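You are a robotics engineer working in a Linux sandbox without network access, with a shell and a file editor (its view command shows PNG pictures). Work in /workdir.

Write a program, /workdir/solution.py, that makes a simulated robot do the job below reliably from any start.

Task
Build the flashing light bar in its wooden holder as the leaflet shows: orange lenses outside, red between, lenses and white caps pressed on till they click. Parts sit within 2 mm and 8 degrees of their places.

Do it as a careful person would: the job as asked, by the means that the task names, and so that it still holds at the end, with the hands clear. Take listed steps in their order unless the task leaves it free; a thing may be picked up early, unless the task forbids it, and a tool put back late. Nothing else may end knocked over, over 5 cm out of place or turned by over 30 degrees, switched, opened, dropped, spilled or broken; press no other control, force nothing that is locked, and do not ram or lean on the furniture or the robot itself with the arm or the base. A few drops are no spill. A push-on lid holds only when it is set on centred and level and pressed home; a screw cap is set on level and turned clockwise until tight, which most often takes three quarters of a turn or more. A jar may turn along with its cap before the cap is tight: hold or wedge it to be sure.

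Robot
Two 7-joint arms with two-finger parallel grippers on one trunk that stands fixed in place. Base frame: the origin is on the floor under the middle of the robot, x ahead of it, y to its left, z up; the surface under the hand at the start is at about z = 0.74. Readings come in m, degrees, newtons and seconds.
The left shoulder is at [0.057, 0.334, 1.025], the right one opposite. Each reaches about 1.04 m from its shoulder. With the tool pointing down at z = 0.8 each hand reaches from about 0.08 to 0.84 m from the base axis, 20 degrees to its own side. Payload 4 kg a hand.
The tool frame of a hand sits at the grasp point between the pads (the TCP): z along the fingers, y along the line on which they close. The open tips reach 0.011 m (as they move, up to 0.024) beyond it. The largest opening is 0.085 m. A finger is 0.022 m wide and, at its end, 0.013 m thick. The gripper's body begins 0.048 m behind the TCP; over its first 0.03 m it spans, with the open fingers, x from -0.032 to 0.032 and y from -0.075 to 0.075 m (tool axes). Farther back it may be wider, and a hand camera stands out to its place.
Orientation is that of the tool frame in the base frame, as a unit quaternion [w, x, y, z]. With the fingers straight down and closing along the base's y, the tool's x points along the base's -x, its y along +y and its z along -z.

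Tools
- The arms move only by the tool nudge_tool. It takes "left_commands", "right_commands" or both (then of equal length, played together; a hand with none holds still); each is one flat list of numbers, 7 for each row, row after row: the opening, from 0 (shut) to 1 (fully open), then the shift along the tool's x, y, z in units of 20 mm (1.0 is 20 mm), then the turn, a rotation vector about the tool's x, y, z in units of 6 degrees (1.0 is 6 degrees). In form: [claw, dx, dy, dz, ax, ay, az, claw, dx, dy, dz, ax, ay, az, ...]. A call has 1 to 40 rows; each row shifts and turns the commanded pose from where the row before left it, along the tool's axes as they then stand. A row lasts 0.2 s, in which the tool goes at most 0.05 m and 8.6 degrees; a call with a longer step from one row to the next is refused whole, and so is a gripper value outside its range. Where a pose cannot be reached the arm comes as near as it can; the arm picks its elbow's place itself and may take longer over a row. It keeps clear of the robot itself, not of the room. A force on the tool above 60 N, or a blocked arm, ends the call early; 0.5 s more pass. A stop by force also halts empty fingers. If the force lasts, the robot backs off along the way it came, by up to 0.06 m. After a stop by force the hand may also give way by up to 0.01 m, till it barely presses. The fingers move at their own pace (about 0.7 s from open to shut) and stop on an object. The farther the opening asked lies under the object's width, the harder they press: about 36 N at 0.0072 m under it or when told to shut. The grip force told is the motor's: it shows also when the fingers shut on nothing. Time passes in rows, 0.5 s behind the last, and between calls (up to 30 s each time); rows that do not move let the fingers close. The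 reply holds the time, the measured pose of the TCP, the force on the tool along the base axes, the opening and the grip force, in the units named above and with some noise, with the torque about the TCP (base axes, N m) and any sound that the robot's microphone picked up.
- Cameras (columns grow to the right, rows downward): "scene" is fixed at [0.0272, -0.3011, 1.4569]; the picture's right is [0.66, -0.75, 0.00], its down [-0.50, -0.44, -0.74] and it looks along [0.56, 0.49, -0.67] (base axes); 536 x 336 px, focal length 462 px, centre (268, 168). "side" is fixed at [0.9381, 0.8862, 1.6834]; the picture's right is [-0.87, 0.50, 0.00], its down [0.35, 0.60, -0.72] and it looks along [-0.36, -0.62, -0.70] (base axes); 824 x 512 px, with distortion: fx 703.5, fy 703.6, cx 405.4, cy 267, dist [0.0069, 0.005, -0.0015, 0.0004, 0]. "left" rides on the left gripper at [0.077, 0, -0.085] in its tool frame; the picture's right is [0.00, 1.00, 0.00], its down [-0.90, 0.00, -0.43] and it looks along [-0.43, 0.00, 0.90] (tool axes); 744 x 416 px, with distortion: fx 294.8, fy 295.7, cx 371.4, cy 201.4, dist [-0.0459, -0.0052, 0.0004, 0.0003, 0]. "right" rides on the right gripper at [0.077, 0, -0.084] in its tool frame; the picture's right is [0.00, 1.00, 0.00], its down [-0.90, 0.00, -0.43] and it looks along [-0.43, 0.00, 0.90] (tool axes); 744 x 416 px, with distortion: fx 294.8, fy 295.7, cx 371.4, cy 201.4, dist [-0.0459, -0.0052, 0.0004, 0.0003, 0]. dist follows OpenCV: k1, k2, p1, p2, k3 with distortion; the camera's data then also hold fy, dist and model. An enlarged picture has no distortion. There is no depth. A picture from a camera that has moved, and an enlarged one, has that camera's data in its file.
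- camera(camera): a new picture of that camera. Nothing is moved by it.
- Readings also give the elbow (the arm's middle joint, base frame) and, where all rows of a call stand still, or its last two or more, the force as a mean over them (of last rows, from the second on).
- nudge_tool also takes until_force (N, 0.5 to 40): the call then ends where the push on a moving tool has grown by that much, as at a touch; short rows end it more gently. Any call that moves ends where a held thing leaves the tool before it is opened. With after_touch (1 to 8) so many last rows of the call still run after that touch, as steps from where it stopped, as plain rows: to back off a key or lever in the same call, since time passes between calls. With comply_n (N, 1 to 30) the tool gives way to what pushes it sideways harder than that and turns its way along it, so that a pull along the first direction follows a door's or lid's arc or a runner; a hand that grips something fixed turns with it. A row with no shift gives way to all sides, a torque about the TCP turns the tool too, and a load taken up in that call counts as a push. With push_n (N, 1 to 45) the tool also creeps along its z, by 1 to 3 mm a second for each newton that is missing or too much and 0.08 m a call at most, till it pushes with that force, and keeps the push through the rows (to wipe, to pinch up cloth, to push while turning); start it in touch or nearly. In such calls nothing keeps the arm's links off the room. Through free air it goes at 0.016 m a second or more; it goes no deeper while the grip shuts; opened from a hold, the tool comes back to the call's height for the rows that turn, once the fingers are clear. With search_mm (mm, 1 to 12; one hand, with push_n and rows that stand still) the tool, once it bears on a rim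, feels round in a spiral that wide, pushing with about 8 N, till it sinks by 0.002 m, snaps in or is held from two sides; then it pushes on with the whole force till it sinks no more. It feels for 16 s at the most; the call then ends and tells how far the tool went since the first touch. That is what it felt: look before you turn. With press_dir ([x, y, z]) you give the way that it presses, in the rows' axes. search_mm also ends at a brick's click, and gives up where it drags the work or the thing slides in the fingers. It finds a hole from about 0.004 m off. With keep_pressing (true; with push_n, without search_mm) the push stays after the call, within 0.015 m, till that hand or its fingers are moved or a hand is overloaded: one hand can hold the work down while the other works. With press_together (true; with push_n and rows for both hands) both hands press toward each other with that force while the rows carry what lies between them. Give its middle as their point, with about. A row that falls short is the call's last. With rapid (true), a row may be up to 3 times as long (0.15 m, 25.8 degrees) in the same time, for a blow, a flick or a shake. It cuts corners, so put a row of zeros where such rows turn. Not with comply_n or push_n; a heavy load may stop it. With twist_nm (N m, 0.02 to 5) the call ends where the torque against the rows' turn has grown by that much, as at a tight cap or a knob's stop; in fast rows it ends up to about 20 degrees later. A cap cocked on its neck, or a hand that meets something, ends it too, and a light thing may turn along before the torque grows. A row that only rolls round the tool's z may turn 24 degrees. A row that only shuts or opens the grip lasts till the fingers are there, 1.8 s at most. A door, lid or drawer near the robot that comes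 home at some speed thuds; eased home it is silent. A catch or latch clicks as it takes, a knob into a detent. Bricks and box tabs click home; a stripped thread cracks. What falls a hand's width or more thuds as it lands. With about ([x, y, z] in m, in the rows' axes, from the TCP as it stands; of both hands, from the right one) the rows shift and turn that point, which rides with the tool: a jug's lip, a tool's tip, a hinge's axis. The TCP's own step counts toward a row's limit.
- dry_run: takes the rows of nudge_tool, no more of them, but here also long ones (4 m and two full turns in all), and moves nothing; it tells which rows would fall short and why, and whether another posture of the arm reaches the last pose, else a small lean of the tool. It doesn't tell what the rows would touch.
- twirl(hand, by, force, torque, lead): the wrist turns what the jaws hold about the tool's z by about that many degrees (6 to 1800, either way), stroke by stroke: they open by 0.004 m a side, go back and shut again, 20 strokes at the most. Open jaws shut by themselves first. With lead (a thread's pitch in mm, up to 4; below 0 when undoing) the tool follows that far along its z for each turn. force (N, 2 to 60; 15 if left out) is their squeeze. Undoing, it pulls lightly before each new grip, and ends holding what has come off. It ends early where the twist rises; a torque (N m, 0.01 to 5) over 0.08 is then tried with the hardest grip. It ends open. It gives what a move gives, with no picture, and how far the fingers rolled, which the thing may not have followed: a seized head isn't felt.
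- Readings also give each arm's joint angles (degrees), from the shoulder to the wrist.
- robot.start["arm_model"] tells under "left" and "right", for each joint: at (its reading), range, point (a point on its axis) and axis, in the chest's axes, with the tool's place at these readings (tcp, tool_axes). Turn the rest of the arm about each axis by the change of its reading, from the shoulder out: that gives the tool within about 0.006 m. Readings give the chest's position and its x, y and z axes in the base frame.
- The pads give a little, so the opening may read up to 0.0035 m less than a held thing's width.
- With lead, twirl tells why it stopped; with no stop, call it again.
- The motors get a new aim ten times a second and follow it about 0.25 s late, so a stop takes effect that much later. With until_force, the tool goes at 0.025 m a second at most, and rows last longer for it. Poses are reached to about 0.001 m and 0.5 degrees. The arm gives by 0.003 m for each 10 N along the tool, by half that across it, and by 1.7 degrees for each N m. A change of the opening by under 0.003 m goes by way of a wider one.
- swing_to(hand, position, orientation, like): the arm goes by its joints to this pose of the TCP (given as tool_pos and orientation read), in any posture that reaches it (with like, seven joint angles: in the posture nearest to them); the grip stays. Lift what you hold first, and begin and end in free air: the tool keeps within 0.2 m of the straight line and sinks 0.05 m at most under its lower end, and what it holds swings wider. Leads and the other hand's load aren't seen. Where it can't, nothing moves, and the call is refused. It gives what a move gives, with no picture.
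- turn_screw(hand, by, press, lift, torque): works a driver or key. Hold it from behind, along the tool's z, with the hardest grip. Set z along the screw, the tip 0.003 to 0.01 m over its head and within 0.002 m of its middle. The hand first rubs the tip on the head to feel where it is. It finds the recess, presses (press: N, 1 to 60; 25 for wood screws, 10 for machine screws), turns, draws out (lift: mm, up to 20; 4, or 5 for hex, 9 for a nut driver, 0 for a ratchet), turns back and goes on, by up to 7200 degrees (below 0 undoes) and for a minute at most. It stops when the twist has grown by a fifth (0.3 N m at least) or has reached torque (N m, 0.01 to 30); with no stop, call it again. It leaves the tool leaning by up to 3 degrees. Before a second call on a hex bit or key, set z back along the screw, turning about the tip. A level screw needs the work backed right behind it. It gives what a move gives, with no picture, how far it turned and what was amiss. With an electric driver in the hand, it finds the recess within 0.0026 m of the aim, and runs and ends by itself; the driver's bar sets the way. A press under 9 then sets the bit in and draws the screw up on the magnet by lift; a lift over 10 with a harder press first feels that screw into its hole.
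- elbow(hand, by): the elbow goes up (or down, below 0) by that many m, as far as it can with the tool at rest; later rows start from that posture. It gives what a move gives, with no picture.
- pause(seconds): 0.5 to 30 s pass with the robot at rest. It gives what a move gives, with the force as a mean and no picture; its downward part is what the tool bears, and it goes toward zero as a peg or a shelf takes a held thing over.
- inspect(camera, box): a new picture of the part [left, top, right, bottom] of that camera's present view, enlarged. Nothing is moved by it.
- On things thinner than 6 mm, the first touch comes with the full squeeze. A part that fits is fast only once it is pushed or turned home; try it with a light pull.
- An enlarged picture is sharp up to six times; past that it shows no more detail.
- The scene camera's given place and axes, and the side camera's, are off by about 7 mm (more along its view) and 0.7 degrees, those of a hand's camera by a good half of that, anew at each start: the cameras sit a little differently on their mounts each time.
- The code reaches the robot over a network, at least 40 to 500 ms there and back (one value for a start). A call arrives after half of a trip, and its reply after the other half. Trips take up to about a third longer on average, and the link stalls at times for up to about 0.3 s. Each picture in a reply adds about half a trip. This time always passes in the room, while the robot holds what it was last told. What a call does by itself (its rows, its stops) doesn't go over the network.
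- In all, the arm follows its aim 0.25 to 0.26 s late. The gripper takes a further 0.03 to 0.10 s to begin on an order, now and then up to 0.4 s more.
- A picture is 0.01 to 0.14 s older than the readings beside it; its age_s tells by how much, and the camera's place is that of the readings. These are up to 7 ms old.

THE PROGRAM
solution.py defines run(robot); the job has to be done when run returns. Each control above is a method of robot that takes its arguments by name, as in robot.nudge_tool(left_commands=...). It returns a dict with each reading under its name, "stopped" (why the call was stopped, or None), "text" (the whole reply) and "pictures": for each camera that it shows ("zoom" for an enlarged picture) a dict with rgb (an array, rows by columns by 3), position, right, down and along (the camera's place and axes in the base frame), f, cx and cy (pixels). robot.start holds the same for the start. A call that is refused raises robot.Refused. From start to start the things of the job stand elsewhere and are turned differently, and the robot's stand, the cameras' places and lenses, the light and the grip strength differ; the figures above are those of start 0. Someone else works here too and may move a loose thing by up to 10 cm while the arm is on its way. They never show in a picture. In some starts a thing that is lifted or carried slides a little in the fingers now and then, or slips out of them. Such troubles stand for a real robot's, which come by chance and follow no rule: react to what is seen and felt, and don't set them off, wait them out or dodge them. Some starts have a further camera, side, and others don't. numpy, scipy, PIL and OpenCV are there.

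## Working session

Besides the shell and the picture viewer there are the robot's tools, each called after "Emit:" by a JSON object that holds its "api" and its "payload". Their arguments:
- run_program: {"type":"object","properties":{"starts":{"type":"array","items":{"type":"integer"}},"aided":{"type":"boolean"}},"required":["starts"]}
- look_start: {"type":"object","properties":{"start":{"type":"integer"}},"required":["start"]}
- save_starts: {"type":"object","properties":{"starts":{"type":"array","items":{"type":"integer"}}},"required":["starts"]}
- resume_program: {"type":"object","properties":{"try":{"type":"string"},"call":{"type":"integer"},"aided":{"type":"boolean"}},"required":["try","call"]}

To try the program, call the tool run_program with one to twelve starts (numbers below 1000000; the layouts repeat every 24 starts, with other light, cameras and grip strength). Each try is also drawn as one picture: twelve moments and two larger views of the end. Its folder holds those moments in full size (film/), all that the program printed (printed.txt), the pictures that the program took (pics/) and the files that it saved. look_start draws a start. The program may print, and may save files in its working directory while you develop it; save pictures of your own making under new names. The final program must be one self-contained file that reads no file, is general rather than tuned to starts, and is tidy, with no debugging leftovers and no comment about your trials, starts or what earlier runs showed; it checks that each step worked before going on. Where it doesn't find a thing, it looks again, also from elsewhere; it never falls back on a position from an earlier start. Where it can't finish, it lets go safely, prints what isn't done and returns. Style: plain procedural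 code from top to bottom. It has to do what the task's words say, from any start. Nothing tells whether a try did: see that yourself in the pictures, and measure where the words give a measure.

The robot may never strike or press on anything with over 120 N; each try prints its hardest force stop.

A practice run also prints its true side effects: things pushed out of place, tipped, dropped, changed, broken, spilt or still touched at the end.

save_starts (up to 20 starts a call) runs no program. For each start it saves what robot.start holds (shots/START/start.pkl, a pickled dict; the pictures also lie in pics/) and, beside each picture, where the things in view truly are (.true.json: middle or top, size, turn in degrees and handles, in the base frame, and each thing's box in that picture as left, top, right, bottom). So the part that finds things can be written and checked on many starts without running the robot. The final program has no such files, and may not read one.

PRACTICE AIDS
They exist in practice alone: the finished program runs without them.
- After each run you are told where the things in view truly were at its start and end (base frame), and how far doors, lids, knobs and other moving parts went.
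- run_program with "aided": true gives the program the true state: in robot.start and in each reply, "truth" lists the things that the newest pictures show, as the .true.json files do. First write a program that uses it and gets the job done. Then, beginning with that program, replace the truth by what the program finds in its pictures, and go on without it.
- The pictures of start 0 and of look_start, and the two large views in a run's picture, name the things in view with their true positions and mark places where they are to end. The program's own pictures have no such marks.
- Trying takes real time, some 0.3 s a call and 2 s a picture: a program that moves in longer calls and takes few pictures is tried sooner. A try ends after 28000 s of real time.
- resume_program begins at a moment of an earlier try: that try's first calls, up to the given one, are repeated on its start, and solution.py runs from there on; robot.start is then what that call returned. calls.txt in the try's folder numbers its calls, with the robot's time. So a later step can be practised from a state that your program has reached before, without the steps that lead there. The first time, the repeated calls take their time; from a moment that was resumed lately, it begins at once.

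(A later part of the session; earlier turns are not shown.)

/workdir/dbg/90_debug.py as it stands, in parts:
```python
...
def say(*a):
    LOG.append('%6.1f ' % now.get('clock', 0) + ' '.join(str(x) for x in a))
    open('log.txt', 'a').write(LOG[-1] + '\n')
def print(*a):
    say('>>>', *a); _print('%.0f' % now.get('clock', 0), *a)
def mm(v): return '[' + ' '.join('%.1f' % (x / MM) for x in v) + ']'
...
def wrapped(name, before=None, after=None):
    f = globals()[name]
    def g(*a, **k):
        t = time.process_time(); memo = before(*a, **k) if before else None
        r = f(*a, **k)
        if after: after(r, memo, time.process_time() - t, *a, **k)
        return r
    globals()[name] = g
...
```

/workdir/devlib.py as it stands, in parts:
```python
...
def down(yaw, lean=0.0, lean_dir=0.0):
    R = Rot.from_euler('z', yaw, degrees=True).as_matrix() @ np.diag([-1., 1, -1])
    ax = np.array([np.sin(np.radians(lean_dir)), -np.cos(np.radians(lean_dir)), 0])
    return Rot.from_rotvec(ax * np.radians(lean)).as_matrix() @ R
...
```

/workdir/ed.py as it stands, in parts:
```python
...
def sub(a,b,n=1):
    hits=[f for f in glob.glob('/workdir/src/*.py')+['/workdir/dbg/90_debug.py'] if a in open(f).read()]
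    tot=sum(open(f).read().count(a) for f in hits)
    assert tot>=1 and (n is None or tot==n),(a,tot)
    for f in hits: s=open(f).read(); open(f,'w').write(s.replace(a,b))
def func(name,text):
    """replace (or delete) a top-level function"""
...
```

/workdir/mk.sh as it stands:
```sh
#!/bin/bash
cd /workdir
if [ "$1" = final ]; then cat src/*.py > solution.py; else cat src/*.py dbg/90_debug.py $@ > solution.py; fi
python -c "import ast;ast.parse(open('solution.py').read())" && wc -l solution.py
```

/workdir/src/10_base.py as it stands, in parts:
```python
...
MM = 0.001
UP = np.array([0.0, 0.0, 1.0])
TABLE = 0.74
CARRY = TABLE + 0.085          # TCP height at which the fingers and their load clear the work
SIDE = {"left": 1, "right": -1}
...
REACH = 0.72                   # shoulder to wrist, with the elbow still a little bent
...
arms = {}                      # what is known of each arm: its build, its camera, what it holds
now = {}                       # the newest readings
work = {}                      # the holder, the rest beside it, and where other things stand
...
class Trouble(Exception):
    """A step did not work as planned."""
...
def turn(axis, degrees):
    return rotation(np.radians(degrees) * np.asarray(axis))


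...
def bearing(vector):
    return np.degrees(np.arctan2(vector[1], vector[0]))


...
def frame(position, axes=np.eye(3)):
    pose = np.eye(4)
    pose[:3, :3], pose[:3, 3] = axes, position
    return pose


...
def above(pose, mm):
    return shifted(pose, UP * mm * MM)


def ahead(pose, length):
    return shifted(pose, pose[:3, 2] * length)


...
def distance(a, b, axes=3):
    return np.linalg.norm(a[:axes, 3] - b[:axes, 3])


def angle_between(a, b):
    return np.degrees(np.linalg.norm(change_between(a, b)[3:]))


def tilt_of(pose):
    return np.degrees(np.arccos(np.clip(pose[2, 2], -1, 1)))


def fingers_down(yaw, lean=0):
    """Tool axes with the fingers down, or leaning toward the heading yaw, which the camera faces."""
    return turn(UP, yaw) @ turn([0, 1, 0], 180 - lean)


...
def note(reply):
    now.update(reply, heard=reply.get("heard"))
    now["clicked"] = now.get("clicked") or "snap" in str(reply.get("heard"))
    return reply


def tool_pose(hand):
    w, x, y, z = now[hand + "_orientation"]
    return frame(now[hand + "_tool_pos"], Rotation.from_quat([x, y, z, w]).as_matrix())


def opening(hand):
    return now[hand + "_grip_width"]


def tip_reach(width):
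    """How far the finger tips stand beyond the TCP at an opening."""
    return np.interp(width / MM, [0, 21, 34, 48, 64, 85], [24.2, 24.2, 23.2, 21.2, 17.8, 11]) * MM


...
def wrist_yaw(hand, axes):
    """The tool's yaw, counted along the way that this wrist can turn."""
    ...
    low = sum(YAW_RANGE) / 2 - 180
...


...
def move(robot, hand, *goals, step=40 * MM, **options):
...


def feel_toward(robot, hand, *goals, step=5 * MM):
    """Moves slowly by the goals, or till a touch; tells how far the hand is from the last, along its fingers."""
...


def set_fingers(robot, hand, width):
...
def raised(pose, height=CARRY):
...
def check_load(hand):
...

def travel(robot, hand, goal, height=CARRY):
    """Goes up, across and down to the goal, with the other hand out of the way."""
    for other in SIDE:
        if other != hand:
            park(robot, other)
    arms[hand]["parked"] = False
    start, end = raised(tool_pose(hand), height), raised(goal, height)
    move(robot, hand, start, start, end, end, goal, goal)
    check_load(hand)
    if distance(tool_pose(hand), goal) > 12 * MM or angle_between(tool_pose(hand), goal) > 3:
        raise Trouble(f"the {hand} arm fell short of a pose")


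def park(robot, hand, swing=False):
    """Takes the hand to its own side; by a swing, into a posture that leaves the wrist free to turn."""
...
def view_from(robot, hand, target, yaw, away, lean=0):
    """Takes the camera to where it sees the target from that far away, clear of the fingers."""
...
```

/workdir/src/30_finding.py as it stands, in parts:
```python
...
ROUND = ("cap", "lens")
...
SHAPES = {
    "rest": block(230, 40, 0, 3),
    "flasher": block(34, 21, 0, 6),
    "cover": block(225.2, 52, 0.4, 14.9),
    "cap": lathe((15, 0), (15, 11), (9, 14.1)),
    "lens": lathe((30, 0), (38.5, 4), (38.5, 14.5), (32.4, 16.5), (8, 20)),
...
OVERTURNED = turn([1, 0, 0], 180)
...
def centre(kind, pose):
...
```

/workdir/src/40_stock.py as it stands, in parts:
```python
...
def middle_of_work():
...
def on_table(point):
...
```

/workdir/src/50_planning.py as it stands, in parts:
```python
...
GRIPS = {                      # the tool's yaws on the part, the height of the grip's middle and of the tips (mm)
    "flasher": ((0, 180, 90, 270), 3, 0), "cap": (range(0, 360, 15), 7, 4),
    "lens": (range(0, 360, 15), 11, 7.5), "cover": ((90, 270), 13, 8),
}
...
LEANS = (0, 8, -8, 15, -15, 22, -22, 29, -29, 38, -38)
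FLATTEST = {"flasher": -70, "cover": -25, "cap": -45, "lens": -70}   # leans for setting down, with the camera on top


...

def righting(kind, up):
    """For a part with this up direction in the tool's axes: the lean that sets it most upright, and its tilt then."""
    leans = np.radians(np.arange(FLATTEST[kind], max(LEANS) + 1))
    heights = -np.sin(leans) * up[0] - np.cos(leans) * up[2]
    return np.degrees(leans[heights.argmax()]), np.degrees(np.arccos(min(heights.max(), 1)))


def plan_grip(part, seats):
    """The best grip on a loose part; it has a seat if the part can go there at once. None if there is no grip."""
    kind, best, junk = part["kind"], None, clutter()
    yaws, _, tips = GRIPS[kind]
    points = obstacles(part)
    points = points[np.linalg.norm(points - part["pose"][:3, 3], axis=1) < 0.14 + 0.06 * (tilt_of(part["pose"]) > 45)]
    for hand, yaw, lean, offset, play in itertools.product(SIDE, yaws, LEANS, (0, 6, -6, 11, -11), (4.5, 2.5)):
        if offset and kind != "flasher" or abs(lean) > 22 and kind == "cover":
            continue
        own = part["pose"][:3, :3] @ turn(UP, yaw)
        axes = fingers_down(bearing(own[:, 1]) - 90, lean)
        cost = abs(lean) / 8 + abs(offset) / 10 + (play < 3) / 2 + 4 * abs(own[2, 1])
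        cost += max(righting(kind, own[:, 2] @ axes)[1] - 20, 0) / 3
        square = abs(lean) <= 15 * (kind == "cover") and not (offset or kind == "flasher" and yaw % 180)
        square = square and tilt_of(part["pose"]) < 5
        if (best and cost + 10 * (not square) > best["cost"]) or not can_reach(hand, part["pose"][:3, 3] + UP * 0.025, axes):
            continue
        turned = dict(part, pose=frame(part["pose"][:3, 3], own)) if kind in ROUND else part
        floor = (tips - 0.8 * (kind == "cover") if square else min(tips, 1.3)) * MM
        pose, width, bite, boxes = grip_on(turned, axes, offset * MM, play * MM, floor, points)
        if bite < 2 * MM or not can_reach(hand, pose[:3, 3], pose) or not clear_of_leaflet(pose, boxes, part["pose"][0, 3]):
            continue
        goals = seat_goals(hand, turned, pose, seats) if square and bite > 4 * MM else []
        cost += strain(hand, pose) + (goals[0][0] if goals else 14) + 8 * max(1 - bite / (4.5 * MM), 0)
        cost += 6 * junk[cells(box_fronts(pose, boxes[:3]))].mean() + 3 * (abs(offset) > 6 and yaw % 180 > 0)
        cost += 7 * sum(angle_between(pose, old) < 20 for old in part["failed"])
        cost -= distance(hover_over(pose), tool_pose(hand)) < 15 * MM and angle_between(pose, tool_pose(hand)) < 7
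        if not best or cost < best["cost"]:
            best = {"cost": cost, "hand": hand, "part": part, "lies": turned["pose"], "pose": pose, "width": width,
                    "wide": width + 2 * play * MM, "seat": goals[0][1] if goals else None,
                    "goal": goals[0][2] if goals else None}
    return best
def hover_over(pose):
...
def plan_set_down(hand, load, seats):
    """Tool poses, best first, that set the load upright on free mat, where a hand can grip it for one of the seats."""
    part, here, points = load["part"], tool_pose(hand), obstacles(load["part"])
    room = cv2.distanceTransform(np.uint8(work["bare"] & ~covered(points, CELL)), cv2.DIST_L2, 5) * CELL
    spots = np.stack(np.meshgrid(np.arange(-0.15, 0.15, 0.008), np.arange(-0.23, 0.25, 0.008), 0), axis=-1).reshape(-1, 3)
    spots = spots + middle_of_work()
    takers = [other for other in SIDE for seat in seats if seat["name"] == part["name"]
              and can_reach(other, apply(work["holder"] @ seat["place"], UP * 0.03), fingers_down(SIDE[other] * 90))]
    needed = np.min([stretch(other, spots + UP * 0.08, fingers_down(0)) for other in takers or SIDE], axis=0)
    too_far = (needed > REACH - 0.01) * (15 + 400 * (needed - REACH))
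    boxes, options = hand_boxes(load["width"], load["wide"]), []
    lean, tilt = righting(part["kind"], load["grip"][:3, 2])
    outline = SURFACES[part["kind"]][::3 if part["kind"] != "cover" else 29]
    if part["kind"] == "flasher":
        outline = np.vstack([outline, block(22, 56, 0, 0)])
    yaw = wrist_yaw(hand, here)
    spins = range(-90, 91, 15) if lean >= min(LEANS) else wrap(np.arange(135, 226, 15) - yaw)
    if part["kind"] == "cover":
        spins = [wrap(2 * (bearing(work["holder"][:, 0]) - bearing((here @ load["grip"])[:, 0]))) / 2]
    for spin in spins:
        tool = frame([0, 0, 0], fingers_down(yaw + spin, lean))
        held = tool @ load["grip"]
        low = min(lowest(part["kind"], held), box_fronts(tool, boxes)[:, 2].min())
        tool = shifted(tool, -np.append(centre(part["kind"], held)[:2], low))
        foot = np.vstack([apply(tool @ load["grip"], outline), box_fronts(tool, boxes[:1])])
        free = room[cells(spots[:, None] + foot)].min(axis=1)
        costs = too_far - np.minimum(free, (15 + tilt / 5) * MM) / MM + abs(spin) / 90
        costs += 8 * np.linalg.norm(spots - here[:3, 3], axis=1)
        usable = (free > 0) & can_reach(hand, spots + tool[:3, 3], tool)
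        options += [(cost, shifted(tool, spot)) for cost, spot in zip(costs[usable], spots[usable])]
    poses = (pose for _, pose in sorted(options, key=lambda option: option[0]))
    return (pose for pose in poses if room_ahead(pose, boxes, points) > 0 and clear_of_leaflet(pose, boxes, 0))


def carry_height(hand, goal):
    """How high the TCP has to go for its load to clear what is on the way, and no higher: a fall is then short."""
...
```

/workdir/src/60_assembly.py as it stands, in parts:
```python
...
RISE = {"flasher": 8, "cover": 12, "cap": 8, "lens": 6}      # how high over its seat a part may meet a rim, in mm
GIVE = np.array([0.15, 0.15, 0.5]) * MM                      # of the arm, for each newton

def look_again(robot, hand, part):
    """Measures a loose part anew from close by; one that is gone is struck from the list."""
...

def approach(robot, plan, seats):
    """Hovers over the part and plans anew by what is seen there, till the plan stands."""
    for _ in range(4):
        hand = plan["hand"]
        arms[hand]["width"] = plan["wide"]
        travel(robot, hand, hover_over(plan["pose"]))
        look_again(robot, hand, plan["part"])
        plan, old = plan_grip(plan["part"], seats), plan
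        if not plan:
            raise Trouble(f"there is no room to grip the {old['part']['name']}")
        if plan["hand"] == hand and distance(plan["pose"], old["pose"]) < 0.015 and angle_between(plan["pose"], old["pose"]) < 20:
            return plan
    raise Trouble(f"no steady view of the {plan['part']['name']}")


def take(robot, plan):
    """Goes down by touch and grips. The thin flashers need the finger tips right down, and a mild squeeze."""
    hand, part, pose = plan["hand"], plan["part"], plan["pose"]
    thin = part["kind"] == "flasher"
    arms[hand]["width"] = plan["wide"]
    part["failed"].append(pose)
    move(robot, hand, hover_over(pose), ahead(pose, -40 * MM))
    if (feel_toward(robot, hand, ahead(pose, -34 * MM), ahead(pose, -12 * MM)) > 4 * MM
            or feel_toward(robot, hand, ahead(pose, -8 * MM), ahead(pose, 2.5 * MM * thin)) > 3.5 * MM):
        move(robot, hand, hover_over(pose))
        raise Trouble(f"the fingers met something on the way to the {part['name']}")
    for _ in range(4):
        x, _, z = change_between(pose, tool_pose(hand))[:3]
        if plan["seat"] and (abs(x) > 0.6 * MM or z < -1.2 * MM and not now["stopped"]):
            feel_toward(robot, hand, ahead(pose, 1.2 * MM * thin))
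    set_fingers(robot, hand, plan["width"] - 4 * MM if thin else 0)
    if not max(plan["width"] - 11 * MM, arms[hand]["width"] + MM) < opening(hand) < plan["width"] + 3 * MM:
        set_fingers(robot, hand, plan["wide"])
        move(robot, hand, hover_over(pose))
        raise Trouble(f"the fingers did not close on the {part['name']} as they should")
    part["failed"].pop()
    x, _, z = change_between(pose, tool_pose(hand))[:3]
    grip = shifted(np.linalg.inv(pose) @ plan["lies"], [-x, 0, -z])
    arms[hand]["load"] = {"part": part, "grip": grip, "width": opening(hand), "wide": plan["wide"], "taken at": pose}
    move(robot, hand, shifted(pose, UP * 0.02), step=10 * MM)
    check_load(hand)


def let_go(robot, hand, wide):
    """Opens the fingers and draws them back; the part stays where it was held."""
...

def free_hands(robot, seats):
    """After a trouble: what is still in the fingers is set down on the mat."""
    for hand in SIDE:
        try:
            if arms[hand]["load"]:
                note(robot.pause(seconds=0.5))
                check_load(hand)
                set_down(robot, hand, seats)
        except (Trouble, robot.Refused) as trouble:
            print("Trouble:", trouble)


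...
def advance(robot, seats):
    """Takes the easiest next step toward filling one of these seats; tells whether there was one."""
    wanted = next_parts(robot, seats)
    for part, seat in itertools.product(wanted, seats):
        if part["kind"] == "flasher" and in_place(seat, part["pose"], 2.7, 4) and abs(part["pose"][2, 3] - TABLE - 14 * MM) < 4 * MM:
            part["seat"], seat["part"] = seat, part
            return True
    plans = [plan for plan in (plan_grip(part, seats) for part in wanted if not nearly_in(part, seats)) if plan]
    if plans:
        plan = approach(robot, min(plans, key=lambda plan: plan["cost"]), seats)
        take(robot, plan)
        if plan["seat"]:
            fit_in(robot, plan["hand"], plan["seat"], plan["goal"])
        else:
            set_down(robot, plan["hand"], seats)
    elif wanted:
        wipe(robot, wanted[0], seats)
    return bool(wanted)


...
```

```bash
cd /workdir && cat src/20_outline.py dbg/90_debug.py dbg/x4.py; cat lg.sh sv.py ed.py
```

```text
# ---------------------------------------------------------------- outlines in pictures

def warm(rgb):
    return (rgb[..., 0] - rgb[..., 2]) / (rgb[..., 0] + rgb[..., 2] + 16)


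def cool(rgb):
    return -warm(rgb)


def colourful(rgb):
    return np.ptp(rgb, axis=-1) / (rgb.max(-1) + rgb.min(-1) + 16)


def dark(rgb):
    return -0.6 * np.log(rgb.max(-1) + 24)


def black(rgb):
    """Dark and without colour; shadows on the mat, however deep, don't count."""
    return dark(np.maximum(rgb, 110)) - colourful(rgb)


def white(rgb):
    return -dark(rgb) - 1.5 * colourful(rgb)


def block(length, width, low, high, x=0, y=0):
    """Corners of a box, from its measures in mm."""
    return np.array([[x + i * length / 2, y + j * width / 2, z] for i in (-1, 1) for j in (-1, 1)
                     for z in (low, high)]) * MM


def lathe(*rings):
    """Corners of a round thing, from (diameter, height) pairs in mm."""
    return np.array([heading(angle) * diameter / 2 + UP * z for diameter, z in rings
                     for angle in range(0, 360, 10)]) * MM


def finger_corners(width, side):
    """Corners of one finger in the tool's frame, from its tip up to its knuckle."""
    levels = ((0, 11, 0, 13), (18, 11, 0, 15), (36, 12, 0, 22), (56, 18, -4, 36))
    return np.array([[x * half * MM, side * (width / 2 + y * MM), tip_reach(width) - back * MM]
                     for back, half, *faces in levels for x in (-1, 1) for y in faces])


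def hidden(view):
    """The part of a hand camera's picture that the fingers cover."""
    if "hidden" not in view:
        view["hidden"] = np.zeros(view["rgb"].shape[:2], np.float32)
        for side in (-1, 1) if "tool" in view else ():
            corners = finger_corners(view["opening"], side)
            hull = cv2.convexHull(project(view, apply(view["tool"], corners)).astype(np.int32))
            cv2.fillConvexPoly(view["hidden"], hull, 1)
            cv2.polylines(view["hidden"], [hull], True, 1, int(view["f"] / 30))
    return view["hidden"]


def sample(image, pixels):
    return map_coordinates(image, [pixels[..., 1], pixels[..., 0]], order=1, cval=np.nan)


def channel(view, tone):
    if tone not in view:
        view[tone] = tone(view["rgb"].astype(np.float32))
        view[tone][hidden(view) > 0] = np.nan
    return view[tone]


def silhouette(view, pose, corners, count=120):
    """Points along a convex thing's outline as the camera sees it, and their outward directions."""
    local = apply(np.linalg.inv(view["pose"]) @ pose, corners)
    flat = (local[:, :2] / np.maximum(local[:, 2:], 1e-3)).astype(np.float32)
    ring = cv2.convexHull(flat * 1000, returnPoints=False)[:, 0]
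    ring = corners[np.append(ring, ring[0])]
    steps = np.diff(ring, axis=0)
    run = np.append(0, np.cumsum(np.linalg.norm(steps, axis=1)))
    places = (np.arange(count) + 0.5) / count * run[-1]
    side = np.searchsorted(run, places) - 1
    points = ring[side] + steps[side] * ((places - run[side]) / np.diff(run)[side])[:, None]
    outward = np.cross(steps[side], points - apply(np.linalg.inv(pose), view["pose"][:3, 3]))
    return points, outward / np.linalg.norm(outward, axis=1, keepdims=True)


def find_edges(view, pose, corners, tone, span):
    """Searches across the outline for the step in tone: outline points, planes seen, share seen."""
    points, outward = silhouette(view, pose, corners)
    eye = apply(np.linalg.inv(pose), view["pose"][:3, 3])
    along = np.cross(points - eye, outward)
    along /= np.linalg.norm(along, axis=1, keepdims=True)
    offsets, spacing = np.linspace(-span, span, 49, retstep=True)
    lines = points[:, None] + outward[:, None] * offsets[:, None]
    profiles = np.mean([sample(channel(view, tone), project(view, apply(pose, lines + along[:, None] * d)))
                        for d in np.linspace(-0.6, 0.6, 5) * MM], axis=0)
    blur = max(np.linalg.norm(eye) / view["f"] / spacing, 1.5)
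    steps = -gaussian_filter1d(profiles, blur, axis=1, order=1) * blur * 2.5
    visible = np.isfinite(steps).all(axis=1)
    steps[~visible] = 0
    peak = np.clip(steps.argmax(axis=1), 1, len(offsets) - 2)
    before, best, after = (steps[np.arange(len(peak)), peak + i] for i in (-1, 0, 1))
    found = (best > 0.05) & (best >= before) & (best >= after)
    offset = offsets[peak] + spacing / 2 * (before - after) / np.minimum(before - 2 * best + after, -1e-9)
    planes = np.cross(along, points + outward * offset[:, None] - eye) @ pose[:3, :3].T @ view["pose"][:3, :3]
    planes /= np.linalg.norm(planes, axis=1, keepdims=True)
    return points[found], planes[found], visible.sum()


def edge_misses(camera, pose, edges):
    """How far, in mm, the outline points lie from the planes in which they were seen."""
    points, planes, _ = edges
    return (apply(np.linalg.inv(camera) @ pose, points) * planes).sum(axis=1) / MM


def solve(misses, change, rounds=8):
    """The change, in units of its expected size, that best removes the misses; big ones count little."""
    unit = np.eye(len(change))
    for _ in range(rounds):
        values = misses(change)
        slopes = np.array([misses(change + 0.004 * nudge) - values for nudge in unit]) / 0.004
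        weighted = slopes / (1 + values ** 2)
        step = np.linalg.solve(weighted @ slopes.T + unit, weighted @ values + change)
        change = min((change - step * size for size in (0.5, 1, 2, 4)),
                     key=lambda x: x @ x + np.log1p(misses(x) ** 2).sum())
        if abs(step).max() < 0.004:
            break
    return change


def in_units(freedom):
    return np.append(np.multiply(freedom[:3], MM), np.radians(freedom[3:]))


def fit_outline(views, pose, corners, tone, freedom, span):
    """Moves the pose till its outline fits; freedom is how far off it may be (mm, degrees)."""
    units, change = in_units(freedom), np.zeros(6)

    def misses(x):
        return np.concatenate([edge_misses(view["pose"], nudged(pose, x * units), edges) for view, edges in seen])
    for reach in (span, (span + 2) / 2, 2, 2):
        seen = [(view, find_edges(view, nudged(pose, change * units), corners, tone, reach * MM)) for view in views]
        change = solve(lambda x: misses(x) * 5 / reach, change)
    visible = sum(edges[2] for view, edges in seen)
    return nudged(pose, change * units), (abs(misses(change)) < 0.6).sum() / max(visible, 90)


# ---- development logging
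import pickle, time, traceback
LOG, VIEWS = [], []
_print = print
def say(*a):
    LOG.append('%6.1f ' % now.get('clock', 0) + ' '.join(str(x) for x in a))
    open('log.txt', 'a').write(LOG[-1] + '\n')
def print(*a):
    say('>>>', *a); _print('%.0f' % now.get('clock', 0), *a)
def mm(v): return '[' + ' '.join('%.1f' % (x / MM) for x in v) + ']'
def six(c): return mm(c[:3]) + '(' + ' '.join('%.1f' % x for x in np.degrees(c[3:])) + ')'
def rel(p): return mm(p[:3, 3] - (middle_of_work() if work.get('holder') is not None else 0))
def wrapped(name, before=None, after=None):
    f = globals()[name]
    def g(*a, **k):
        t = time.process_time(); memo = before(*a, **k) if before else None
        r = f(*a, **k)
        if after: after(r, memo, time.process_time() - t, *a, **k)
        return r
    globals()[name] = g
def _look(v, m, t, robot, hand, *a, **k):
    import inspect as I
    tag = I.stack()[2].function
    w = {k: x for k, x in v.items() if isinstance(k, str)}; w['rgb'] = cv2.imencode('.png', v['rgb'])[1]
    load = arms[hand]['load']
    VIEWS.append(dict(v=w, tag=tag, clock=now['clock'], truth=now.get('truth'), holder=work.get('holder'), hand=hand, grip=load and load['grip'].copy(), kind=load and load['part']['kind']))
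    say('look #%d' % (len(VIEWS) - 1), tag)
wrapped('look', None, _look)
def _play(r, m, t, robot, hand, poses, **k):
    r = now
    if k or r['stopped'] or r.get('heard') or np.linalg.norm(r[hand + '_ft_force']) > 4 or len(poses) == 1 and now.get('clicked') or distance(tool_pose(hand), poses[-1]) > 7 * MM or (len(poses) == 1 and arms[hand]['width'] < opening(hand) - MM / 2):
        say('  play', hand, k, 'miss', mm(tool_pose(hand)[:3, 3] - poses[-1][:3, 3]), 'F', r[hand + '_ft_force'], 'w %.1f/%.0fN' % (opening(hand) / MM, r[hand + '_grip_force']), 'heard', r.get('heard'), (r['stopped'] or '')[:150 if 'until_force' not in k or 'changed by' not in (r['stopped'] or '') else 18],
            [l for l in r['text'].split('\n') if 'search' in l or 'felt' in l])
wrapped('play', None, _play)
wrapped('calibrate', None, lambda r, m, t, *a: say('calibrate', six(r[0]), mm(r[1][:3, 3]), '%.2f' % bearing(r[1][:, 0]), 'score %.2f' % r[2], 't %.1f' % t))
wrapped('find', None, lambda r, m, t, v, kind, *a, **k: say('  find', kind, ['%s y%.0f t%.0f q%.2f' % (rel(p), bearing(p[:, 0]), tilt_of(p), q) for p, q in r], 't %.1f' % t))
def _plan(p, m, t, part, seats):
    say('  plan', part['name'], rel(part['pose']), 't %.1f' % t, p and '%s cost %.1f yaw %.0f lean %.0f w %.1f/%.1f z %.1f seat %s' % (p['hand'], p['cost'], wrist_yaw(p['hand'], p['pose']), 180 - tilt_of(p['pose']), p['width'] / MM, p['wide'] / MM, (p['pose'][2, 3] - TABLE) / MM, p['seat'] and p['seat']['place'][0, 3]))
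wrapped('plan_grip', None, _plan)
wrapped('carry_height', None, lambda r, m, t, hand, p: say('  carry %.0f to' % ((r - TABLE) / MM), rel(p), 'yaw %.0f lean %.0f' % (wrist_yaw(hand, p), 180 - tilt_of(p))))
wrapped('plan_wipe', None, lambda r, m, t, part, s: say('WIPE', part['name'], rel(part['pose']), r[0], 'yaw %.0f' % wrist_yaw(r[0], r[1]), mm(r[2])))
wrapped('take', lambda robot, p: say('TAKE', p['part']['name'], p['hand']), lambda r, m, t, robot, p: say('  took w %.1f' % (opening(p['hand']) / MM), 'grip', mm(arms[p['hand']]['load']['grip'][:3, 3])))
wrapped('check_grip', None, lambda r, m, t, robot, hand: say('  in hand', mm(change_between(tool_pose(hand), work['fit'])[:3]), 'tilt %.1f' % tilt_of(work['fit']), 'q %.2f' % work.get('q', -1)))
wrapped('fit_outline', None, lambda r, *a, **k: work.update(q=r[1], fit=r[0]))
wrapped('fit_print', None, lambda r, *a, **k: work.update(q=r[1], fit=r[0]))
wrapped('in_place', None, lambda r, m, t, seat, pose, *a: say('  SEEN', seat['name'], six(change_between(work['holder'] @ seat['place'], pose)), r))
wrapped('press_down', lambda *a: say('PRESS DOWN'), lambda r, *a: say('pressed', r))
def _verdict():
    T = now.get('truth') or []
    plate = [t for t in T if 'plate' in t['name']]
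    if not plate: return 'no truth'
    P = frame(np.array(plate[0]['centre']) - UP * .023, turn(UP, plate[0]['yaw'])); bad = []
    for step, h in zip(STEPS, (17, 22, 37, 34)):
        for name, x, _ in step:
            goal = apply(P, np.array([x, 0, h]) * MM)
            if not any(all(w in t['name'] for w in name.split()) and np.linalg.norm(t['centre'] - goal) < 2.1 * MM and t['tilt'] < 4 and (name != 'flasher' or abs(wrap(t['yaw'] - plate[0]['yaw'])) < 8) for t in T): bad.append((name, x))
    return bad or 'GOOD'
TRACK = {}
def _note(r, m, t, reply):
    for t in reply.get('truth') or []:
        if any(w in t['name'] for w in ('flasher', 'cover', 'cap', 'lens', 'plate')) and t['tilt'] > 40:
            key = (t['name'], tuple(np.round(t['centre'], 2)))
            if key not in TRACK: TRACK[key] = say('  TRUE tilted', t['name'], t['centre'], t['yaw'], t['tilt'])
wrapped('note', None, _note)
wrapped('fit_in', lambda robot, hand, seat, goal: (work.update(goal=goal), say('FIT', seat['name'], seat['place'][0, 3])), lambda *a: say('  fitted'))
def _held(hand):
    if arms[hand]['load'] and 'goal' in work:
        say('    part-goal', six(change_between(work['goal'], tool_pose(hand) @ arms[hand]['load']['grip'])))
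wrapped('feel_toward', None, lambda r, m, t, robot, hand, *goal, **k: _held(hand))
wrapped('push', None, lambda r, m, t, robot, hand, *a, **k: _held(hand))
_run = run
def run(robot):
    try:
        _run(robot)
        view_from(robot, 'right' if middle_of_work()[1] < 0 else 'left', middle_of_work(), 0, 0.25, 20)
        look(robot, 'right' if middle_of_work()[1] < 0 else 'left', apply(work['holder'], block(260, 80, 0, 46)))
        print('verdict', _verdict())
    except Exception:
        print(traceback.format_exc())
    pickle.dump(VIEWS, open('log.pkl', 'wb'))
    pickle.dump({k: v for k, v in work.items()}, open('work.pkl', 'wb'))

def true_of(part):
    ts = [t for t in now.get('truth') or [] if all(w in t['name'] for w in part['name'].split())]
    t = min(ts, key=lambda t: np.linalg.norm(np.array(t['centre']) - part['pose'][:3, 3]), default=None)
    return t and (mm(np.array(t['centre']) - middle_of_work()), t['yaw'], t['tilt'])
wrapped('set_down', lambda robot, hand, s: arms[hand]['load']['part'], lambda r, part, t, robot, hand, s: say('SET', part['name'], true_of(part)))
wrapped('let_go', lambda robot, hand, w: say('  joints', now[hand + '_joint angles'], 'F', now[hand + '_ft_force']))
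_plan_grip = plan_grip
def plan_grip(part, seats):
    if part.get('spoil', 0) < {'cap': 1, 'lens': 1, 'flasher': 1}[part['kind']] and tilt_of(part['pose']) < 120:
        flip = frame(UP * SHAPES[part['kind']][:, 2].max(), OVERTURNED)
        real = part['pose']; part['pose'] = real @ flip
        plan = _plan_grip(part, seats); part['pose'] = real
        if plan: plan['cost'] -= 100
        return plan
    part['spoil'] = 1
    return _plan_grip(part, seats)
def fit_in(robot, hand, seat, goal):
    part = arms[hand]['load']['part']; set_down(robot, hand, [seat]); part['seat'] = seat; seat['part'] = part; say('DONE', part['name'])
def review(robot, seats): return True
def fill(robot, seats):
    for _ in range(7):
        try:
            if seats[0]['part'] or not advance(robot, seats): break
        except (Trouble, robot.Refused) as trouble:
            say("Trouble:", trouble); free_hands(robot, seats)
    return True
_np = next_parts
def next_parts(robot, seats):
    w = _np(robot, seats)
    if not any(p is seats[0].get('mine') for p in w): seats[0]['mine'] = min(w, key=lambda p: -tilt_of(p['pose']) + 100 * distance(p['pose'], work['holder']))
    return [seats[0]['mine']]
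STEPS = (STEPS[2][:1], STEPS[3][:1], STEPS[0][:1])
#!/bin/bash
# lg.sh run from to
grep -v "find.*\[\]" /workdir/runs/$1/log.txt | awk -v a=$2 -v b=$3 '$1>=a && $1<=b' | grep -v "  plan " | sed -e "s/heard None//; s/{'until_force': 4}/feel/; s/ \[\]$//; s/stopped in row \([0-9]*\) (\?[a-z ]*)\?:\?/STOP\1/; s/; the comm.*//; s/play left/L/; s/play right/R/; s/^ *//; s/  */ /g" | cut -c1-${4:-150}
from dev import *
# sv.py run cols scale idx...
L=load_log(sys.argv[1]); ims=[]
for i in sys.argv[4:]:
    for k in ([int(i)] if i.lstrip('-').isdigit() else [k for k,l in enumerate(L) if l['tag']==i]):
        im=L[k]['v']['rgb'].copy(); cv2.putText(im,'%d %s %.0f'%(k,L[k]['tag'],L[k]['clock']),(5,25),0,.8,(255,255,0),2); ims.append(im)
sheet(ims,int(sys.argv[2]),'tmp/a.png',float(sys.argv[3]))
import re,glob
def sub(a,b,n=1):
    hits=[f for f in glob.glob('/workdir/src/*.py')+['/workdir/dbg/90_debug.py'] if a in open(f).read()]
    tot=sum(open(f).read().count(a) for f in hits)
    assert tot>=1 and (n is None or tot==n),(a,tot)
    for f in hits: s=open(f).read(); open(f,'w').write(s.replace(a,b))
def func(name,text):
    """replace (or delete) a top-level function"""
    for f in glob.glob('/workdir/src/*.py'):
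        s=open(f).read(); m=re.search(r'^def %s\(.*?(?=\n\n\n|\Z)'%name,s,re.S|re.M)
        if m:
            tail=s[m.end():]
            new=text.strip('\n')
            if not new: tail=tail[3:]
            elif not tail: tail='\n'
            open(f,'w').write(s[:m.start()]+new+tail); return
    raise KeyError(name)
```

View /workdir/start0/pics/000_side.png

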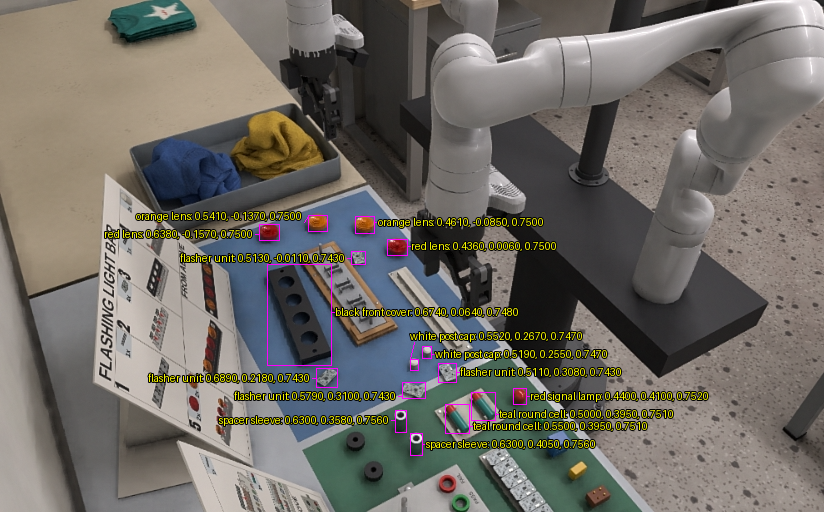

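```bash
cd /workdir && ls shots | head -30 && python - <<'E'
import json,glob
for s in sorted(glob.glob('shots/*'),key=lambda s:int(s.split('/')[1])):
    seen={}
    for f in glob.glob(s+'/pics/*.true.json'):
        d=json.load(open(f))
        for t in (d if isinstance(d,list) else d.get('things',[])):
            seen[t['name']]=t
    print(s,[(n,t.get('centre') or t.get('top'),t.get('size')) for n,t in seen.items() if not any(w in n for w in ('flasher','lens','cap','cover','plate','rest'))][:6])
E
```

```text
0
1
10
11
2
3
4
5
6
7
8
9
shots/0 [('teal round cell', [0.5, 0.395, 0.751], [0.05, 0.014, 0.014]), ('spacer sleeve', [0.63, 0.405, 0.756], [0.018, 0.017, 0.033]), ('red signal lamp', [0.44, 0.41, 0.752], [0.021, 0.021, 0.024])]
shots/1 [('red signal lamp', [0.54, 0.31, 0.752], [0.021, 0.021, 0.024]), ('yellow t-shirt', [0.629, -0.475, 0.778], None), ('teal round cell', [0.6, 0.295, 0.751], [0.05, 0.014, 0.014]), ('green signal lamp', [0.54, 0.36, 0.752], [0.021, 0.021, 0.024])]
shots/2 [('teal round cell', [0.6, 0.445, 0.751], [0.05, 0.014, 0.014]), ('red signal lamp', [0.49, 0.46, 0.752], [0.021, 0.021, 0.024]), ('spacer sleeve', [0.68, 0.408, 0.756], [0.018, 0.017, 0.033]), ('green signal lamp', [0.49, 0.51, 0.752], [0.021, 0.021, 0.024])]
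shots/3 [('red signal lamp', [0.49, 0.41, 0.752], [0.021, 0.021, 0.024]), ('teal round cell', [0.6, 0.395, 0.751], [0.05, 0.014, 0.014]), ('yellow t-shirt', [0.579, -0.375, 0.778], None), ('green signal lamp', [0.49, 0.46, 0.752], [0.021, 0.021, 0.024])]
shots/4 [('red signal lamp', [0.49, 0.46, 0.752], [0.021, 0.021, 0.024]), ('teal round cell', [0.6, 0.445, 0.751], [0.05, 0.014, 0.014]), ('green signal lamp', [0.49, 0.51, 0.752], [0.021, 0.021, 0.024]), ('blue relay', [0.497, 0.562, 0.758], [0.021, 0.028, 0.037])]
shots/5 [('teal round cell', [0.55, 0.445, 0.751], [0.05, 0.014, 0.014]), ('red signal lamp', [0.44, 0.46, 0.752], [0.021, 0.021, 0.024]), ('spacer sleeve', [0.63, 0.455, 0.756], [0.018, 0.017, 0.033])]
shots/6 [('yellow t-shirt', [0.579, -0.525, 0.778], None), ('grey basket', [0.67, -0.53, 0.77], [0.255, 0.39, 0.06]), ('red signal lamp', [0.49, 0.26, 0.752], [0.021, 0.021, 0.024]), ('teal round cell', [0.55, 0.245, 0.751], [0.05, 0.014, 0.014])]
shots/7 [('red signal lamp', [0.54, 0.46, 0.752], [0.021, 0.021, 0.024]), ('teal round cell', [0.65, 0.445, 0.751], [0.05, 0.014, 0.014]), ('green signal lamp', [0.54, 0.51, 0.752], [0.021, 0.021, 0.024]), ('spacer sleeve', [0.73, 0.408, 0.756], [0.018, 0.017, 0.033])]
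shots/8 [('red signal lamp', [0.49, 0.31, 0.752], [0.021, 0.021, 0.024]), ('teal round cell', [0.6, 0.295, 0.751], [0.05, 0.014, 0.014]), ('green signal lamp', [0.49, 0.36, 0.752], [0.021, 0.021, 0.024])]
shots/9 [('red signal lamp', [0.54, 0.36, 0.752], [0.021, 0.021, 0.024]), ('teal round cell', [0.65, 0.345, 0.751], [0.05, 0.014, 0.014]), ('green signal lamp', [0.54, 0.41, 0.752], [0.021, 0.021, 0.024]), ('blue relay', [0.547, 0.462, 0.758], [0.021, 0.028, 0.037])]
shots/10 [('teal round cell', [0.55, 0.395, 0.751], [0.05, 0.014, 0.014]), ('red signal lamp', [0.44, 0.41, 0.752], [0.021, 0.021, 0.024]), ('spacer sleeve', [0.63, 0.358, 0.756], [0.018, 0.017, 0.033])]
shots/11 [('teal round cell', [0.55, 0.445, 0.751], [0.05, 0.014, 0.014]), ('red signal lamp', [0.44, 0.46, 0.752], [0.021, 0.021, 0.024]), ('spacer sleeve', [0.63, 0.408, 0.756], [0.018, 0.017, 0.033]), ('green signal lamp', [0.44, 0.51, 0.752], [0.021, 0.021, 0.024])]
```

```bash
cd /workdir && cp -r src tmp/src_023 && python - <<'E'
from ed import *
sub('''FLATTEST = {"flasher": -70, "cover": -25, "cap": -45, "lens": -70}   # leans for setting down, with the camera on top
''','''FLATTEST = -45                 # lean for setting down, with the camera on top
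''')
func('righting','''
def upside_down(kind, up):
    """Whether a part with this up direction in the tool's axes is best turned over from hand to hand."""
    return kind in ("flasher", "lens") and up[2] > 0.7


def righting(up):
    """For a part with this up direction in the tool's axes: the lean that sets it most upright, and its tilt then."""
    leans = np.radians(np.arange(FLATTEST, max(LEANS) + 1))
    heights = -np.sin(leans) * up[0] - np.cos(leans) * up[2]
    return np.degrees(leans[heights.argmax()]), np.degrees(np.arccos(min(heights.max(), 1)))
''')
sub('''        if offset and kind != "flasher" or abs(lean) > 22 and kind == "cover":
            continue
''','''        if abs(lean) > 22 and kind == "cover" or offset and kind != "flasher" and (abs(lean) <= 22 or abs(offset) > 6):
            continue
''')
sub('''        cost += max(righting(kind, own[:, 2] @ axes)[1] - 20, 0) / 3
''','''        up = own[:, 2] @ axes
        cost += abs(offset) if upside_down(kind, up) else max(righting(up)[1] - 20, 0) / 3
''')
sub('''8 * max(1 - bite / (4.5 * MM), 0)''','''8 * max(1 - bite / MM / (6 if kind in ROUND else 4.5), 0)''')
sub('''    lean, tilt = righting(part["kind"], load["grip"][:3, 2])
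''','''    lean, tilt = righting(load["grip"][:3, 2])
''')
sub('''    too_far = (needed > REACH - 0.01) * (15 + 400 * (needed - REACH))
''','''    shunned = (needed > REACH - 0.01) * (15 + 400 * (needed - REACH))
    shunned += 10 * sum(np.linalg.norm(spots - old[:3, 3], axis=1) < 0.06 for old in part["failed"])
''')
sub('costs = too_far - ','costs = shunned - ')
func('approach','''
def approach(robot, plan, seats):
    """Hovers over the part and plans anew by what is seen there, till the plan stands."""
    part = plan["part"]
    for _ in range(4):
        hand = plan["hand"]
        arms[hand]["width"] = plan["wide"]
        if tilt_of(part["pose"]) > 45:                           # which way up it lies shows best from above
            view_from(robot, hand, centre(part["kind"], part["pose"]), SIDE[hand] * wrist_yaw(hand, plan["pose"]), 0.18)
        else:
            travel(robot, hand, hover_over(plan["pose"]))
        look_again(robot, hand, part)
        plan, old = plan_grip(part, seats), plan
        if not plan:
            raise Trouble(f"there is no room to grip the {part['name']}")
        steady = not plan["seat"] or angle_between(plan["pose"], old["pose"]) < 20
        if plan["hand"] == hand and distance(plan["lies"], old["lies"]) < 0.015 and steady:
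            return plan
    raise Trouble(f"no steady view of the {part['name']}")
''')
func('set_down','''
def hand_over(robot, giver):
    """Passes the load, tips to tips, to the other hand, which then holds it the other way up; tells that hand."""
    taker, load = other_hand(giver), arms[giver]["load"]
    kind = load["part"]["kind"]
    travel(robot, giver, frame(MEETING, fingers_down(SIDE[giver] * 90, -90)))
    lies = tool_pose(giver) @ load["grip"]
    axes = max((fingers_down(yaw) for yaw in range(0, 360, 90)), key=lambda axes: lies[0, :3] @ axes[:, 0])
    width = np.ptp(SHAPES[kind] @ axes[:, 1])
    pose = lies @ frame(UP * (GRIPS[kind][2] * MM + tip_reach(width)), axes)
    arms[taker].update(width=width + 16 * MM, parked=False)
    move(robot, taker, ahead(pose, -150 * MM), ahead(pose, -25 * MM))
    check_load(giver)
    if feel_toward(robot, taker, ahead(pose, -12 * MM), pose) > 3 * MM or not grasp(robot, taker, kind, width):
        set_fingers(robot, taker, width + 16 * MM)
        move(robot, taker, ahead(pose, -80 * MM))
        raise Trouble(f"the {taker} hand did not get hold of the {load['part']['name']}")
    arms[taker]["load"] = dict(load, grip=np.linalg.inv(pose) @ lies, width=opening(taker), wide=width + 9 * MM)
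    let_go(robot, giver, load["width"] + 17 * MM)
    return taker


def set_down(robot, hand, seats):
    """Sets the load on free mat, turned toward upright; there it falls onto its nearest side."""
    load = arms[hand]["load"]
    part = load["part"]
    pose = next(plan_set_down(hand, load, seats), load["taken at"])
    part["failed"].append(pose)
    travel(robot, hand, above(pose, 18), carry_height(hand, pose))
    feel_toward(robot, hand, above(pose, -3))
    check_load(hand)
    let_go(robot, hand, load["wide"])
    part["pose"] = frame(on_table(centre(part["kind"], part["pose"])), turn(UP, bearing(part["pose"][:, 1]) - 90))
''')
sub('''def take(robot, plan):
    """Goes down by touch and grips. The thin flashers need the finger tips right down, and a mild squeeze."""
''','''def grasp(robot, hand, kind, width):
    """Shuts the fingers, mildly on a thin flasher; tells whether they stopped on something of that width."""
    set_fingers(robot, hand, width - 4 * MM if kind == "flasher" else 0)
    return max(width - 11 * MM, arms[hand]["width"] + MM) < opening(hand) < width + 3 * MM


def take(robot, plan):
    """Goes down by touch and grips. The thin flashers need the finger tips right down."""
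''')
sub('''    set_fingers(robot, hand, plan["width"] - 4 * MM if thin else 0)
    if not max(plan["width"] - 11 * MM, arms[hand]["width"] + MM) < opening(hand) < plan["width"] + 3 * MM:
''','''    if not grasp(robot, hand, part["kind"], plan["width"]):
''')
sub('''        if plan["seat"]:
            fit_in(robot, plan["hand"], plan["seat"], plan["goal"])
        else:
            set_down(robot, plan["hand"], seats)
''','''        hand, grip = plan["hand"], arms[plan["hand"]]["load"]["grip"]
        if plan["seat"]:
            fit_in(robot, hand, plan["seat"], plan["goal"])
        elif upside_down(plan["part"]["kind"], grip[:3, 2]) and abs(centre(plan["part"]["kind"], grip)[0]) < 4 * MM:
            set_down(robot, hand_over(robot, hand), seats)
        else:
            set_down(robot, hand, seats)
''')
func('free_hands','''
def free_hands(robot, seats):
    """After a trouble: what is still in the fingers is set down on the mat."""
    for hand in SIDE:
        if arms[hand]["load"]:
            note(robot.pause(seconds=0.5))
            check_load(hand)
            set_down(robot, hand, seats)
''')
func('fill','''
def fill(robot, seats):
    """Does one step of the leaflet; tells whether it is complete."""
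    for tries_left in reversed(range(16 + 6 * len(seats))):
        empty = [seat for seat in seats if not seat["part"]]
        try:
            free_hands(robot, empty)
            if not empty and review(robot, seats):
                return True
            if empty and tries_left > 2 and not advance(robot, empty):
                break
        except (Trouble, robot.Refused) as trouble:
            print("Trouble:", trouble)
    return False
''')
func('travel','''
def travel(robot, hand, goal, height=CARRY):
    """Goes up, across and down to the goal, with the other hand out of the way."""
    park(robot, other_hand(hand))
    arms[hand]["parked"] = False
    start, end = raised(tool_pose(hand), height), raised(goal, height)
    move(robot, hand, start, start, end, end, goal, goal)
    check_load(hand)
    if distance(tool_pose(hand), goal) > 12 * MM or angle_between(tool_pose(hand), goal) > 3:
        park(robot, hand)
        raise Trouble(f"the {hand} arm fell short of a pose")
''')
sub('''def tool_pose(hand):''','''def other_hand(hand):
    return "left" if hand == "right" else "right"


def tool_pose(hand):''')
sub('''GIVE = np.array''','''MEETING = (0.5, 0, TABLE + 0.19)                             # where one hand passes a part to the other
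GIVE = np.array''')
E
cat > dbg/x4.py <<'E'

def true_of(part):
    ts = [t for t in now.get('truth') or [] if all(w in t['name'] for w in part['name'].split())]
    t = min(ts, key=lambda t: np.linalg.norm(np.array(t['centre']) - part['pose'][:3, 3]), default=None)
    return t and (mm(np.array(t['centre']) - middle_of_work()), t['yaw'], t['tilt'])
SPOIL = {'cap': 2, 'lens': 1, 'flasher': 1}
def _set(r, part, t, robot, hand, s):
    SPOIL[part['kind']] -= 1; say('SET', part['name'], true_of(part))
wrapped('set_down', lambda robot, hand, s: arms[hand]['load']['part'], _set)
wrapped('let_go', lambda robot, hand, w: say('  joints', now['left_joint angles'], now['right_joint angles'], 'F', now[hand + '_ft_force'], 'w', now['left_grip_width'], now['right_grip_width']))
wrapped('hand_over', lambda *a: say('HAND OVER'))
_plan_grip = plan_grip
def plan_grip(part, seats):
    if SPOIL[part['kind']] > 0:
        flip = frame(UP * SHAPES[part['kind']][:, 2].max(), OVERTURNED)
        real = part['pose']; part['pose'] = real @ flip
        plan = _plan_grip(part, seats); part['pose'] = real
        return plan
    return _plan_grip(part, seats)
def fit_in(robot, hand, seat, goal):
    part = arms[hand]['load']['part']; set_down(robot, hand, [seat]); part['seat'] = seat; seat['part'] = part; say('DONE', part['name'])
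def review(robot, seats): return True
def fill(robot, seats):
    for _ in range(9):
        try:
            free_hands(robot, seats)
            if seats[0]['part'] or not advance(robot, seats): break
        except (Trouble, robot.Refused) as trouble:
            say("Trouble:", trouble)
    return True
_np = next_parts
def next_parts(robot, seats):
    n = len([p for p in parts if p['name'] == seats[0]['name']])
    seats[0].setdefault('n', n)
    w = _np(robot, seats * seats[0]['n'])
    if not any(p is seats[0].get('mine') for p in w): seats[0]['mine'] = min(w, key=lambda p: -tilt_of(p['pose']) + 100 * distance(p['pose'], work['holder']))
    return [seats[0]['mine']]
STEPS = (STEPS[0][:1], STEPS[3][:1], STEPS[2][:1])
E
./mk.sh dbg/x4.py
```

```text
1557 solution.py
```

Emit:
{"api": "run_program", "payload": {"starts": [48,54], "aided": true}}

```text
start 48: the program ran to its end; ended at 744 s after 258 calls; force stops 0; side effects: none; picture: runs/024_start48/film.png
truly, at the start (base frame, m): flasher unit middle [0.513, -0.011, 0.743], turned 75.0 degrees; flasher unit middle [0.511, 0.308, 0.743], turned 83.0 degrees; flasher unit middle [0.579, 0.31, 0.743], turned -54.0 degrees; flasher unit middle [0.689, 0.218, 0.743], turned -155.0 degrees; black front cover middle [0.674, 0.064, 0.748], turned 83.0 degrees; white post cap middle [0.519, 0.255, 0.747], turned -63.0 degrees; white post cap middle [0.552, 0.267, 0.747], turned -91.0 degrees; orange lens middle [0.461, -0.085, 0.75], turned -69.0 degrees; red lens middle [0.436, 0.006, 0.75], turned -78.0 degrees; red lens middle [0.638, -0.157, 0.75], turned -104.0 degrees; orange lens middle [0.541, -0.137, 0.75], turned -85.0 degrees; teal round cell middle [0.5, 0.395, 0.751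], turned -90.0 degrees; red signal lamp middle [0.44, 0.41, 0.752], turned -89.0 degrees; yellow t-shirt middle [0.529, -0.375, 0.778]; teal round cell middle [0.55, 0.395, 0.751], turned -90.0 degrees; green signal lamp middle [0.44, 0.46, 0.752], turned -85.0 degrees
truly, at the end (base frame, m): flasher unit middle [0.682, -0.103, 0.743], turned -90.0 degrees; flasher unit middle [0.511, 0.308, 0.743], turned 83.0 degrees; flasher unit middle [0.579, 0.31, 0.743], turned -54.0 degrees; flasher unit middle [0.689, 0.218, 0.743], turned -155.0 degrees; black front cover middle [0.674, 0.064, 0.748], turned 83.0 degrees; white post cap middle [0.61, 0.234, 0.747], turned -71.0 degrees; white post cap middle [0.552, 0.267, 0.747], turned -91.0 degrees; orange lens middle [0.497, -0.001, 0.75], turned 35.0 degrees; red lens middle [0.436, 0.006, 0.75], turned -78.0 degrees; red lens middle [0.638, -0.157, 0.75], turned -104.0 degrees; orange lens middle [0.541, -0.137, 0.75], turned -85.0 degrees; grey back plate middle [0.575, 0.055, 0.763], turned -90.0 degrees; yellow t-shirt middle [0.557, -0.332, 0.775]; spacer sleeve middle [0.63, 0.358, 0.756], turned -90.0 degrees; teal round cell middle [0.55, 0.395, 0.751], turned -90.0 degrees; teal round cell middle [0.5, 0.395, 0.751], turned -90.0 degrees
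739 The light bar is built.
743 verdict [('flasher', -72), ('orange lens', -72), ('cap', -104)]

start 54: the program ran to its end; ended at 552 s after 195 calls; force stops 0; side effects: none; picture: runs/024_start54/film.png
truly, at the start (base frame, m): flasher unit middle [0.563, -0.017, 0.743], turned -24.0 degrees; flasher unit middle [0.59, 0.137, 0.743], turned -42.0 degrees; flasher unit middle [0.757, 0.117, 0.743], turned 54.0 degrees; flasher unit middle [0.489, 0.174, 0.743], turned -145.0 degrees; black front cover middle [0.743, -0.105, 0.748], turned -88.0 degrees; white post cap middle [0.711, 0.119, 0.747], turned -55.0 degrees; white post cap middle [0.59, 0.073, 0.747], turned -89.0 degrees; orange lens middle [0.504, -0.195, 0.75], turned -104.0 degrees; red lens middle [0.519, -0.112, 0.75], turned -119.0 degrees; red lens middle [0.671, -0.298, 0.75], turned 155.0 degrees; orange lens middle [0.556, -0.304, 0.75], turned -119.0 degrees; red signal lamp middle [0.49, 0.26, 0.752], turned -89.0 degrees; teal round cell middle [0.55, 0.245, 0.751], turned -90.0 degrees; green signal lamp middle [0.49, 0.31, 0.752], turned -85.0 degrees; teal round cell middle [0.6, 0.245, 0.751], turned -90.0 degrees; blue relay middle [0.497, 0.362, 0.758], turned -95.0 degrees
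truly, at the end (base frame, m): flasher unit middle [0.643, 0.091, 0.743], turned -91.0 degrees; flasher unit middle [0.59, 0.137, 0.743], turned -42.0 degrees; flasher unit middle [0.757, 0.117, 0.743], turned 54.0 degrees; flasher unit middle [0.489, 0.174, 0.743], turned -145.0 degrees; black front cover middle [0.743, -0.105, 0.748], turned -88.0 degrees; white post cap middle [0.711, 0.119, 0.747], turned -55.0 degrees; white post cap middle [0.515, -0.246, 0.747], turned -52.0 degrees; orange lens middle [0.492, -0.181, 0.75], turned -57.0 degrees; red lens middle [0.519, -0.112, 0.75], turned -119.0 degrees; red lens middle [0.671, -0.298, 0.75], turned 155.0 degrees; orange lens middle [0.556, -0.304, 0.75], turned -119.0 degrees; grey back plate middle [0.625, -0.095, 0.763], turned -90.0 degrees; blue relay middle [0.497, 0.362, 0.758], turned -95.0 degrees; yellow fuse carrier middle [0.497, 0.41, 0.752], turned -86.0 degrees; brown probe block middle [0.497, 0.455, 0.752], turned -92.0 degrees; green signal lamp middle [0.49, 0.31, 0.752], turned -85.0 degrees
548 The light bar is built.
552 verdict [('flasher', -72), ('orange lens', -72), ('cap', -104)]
```

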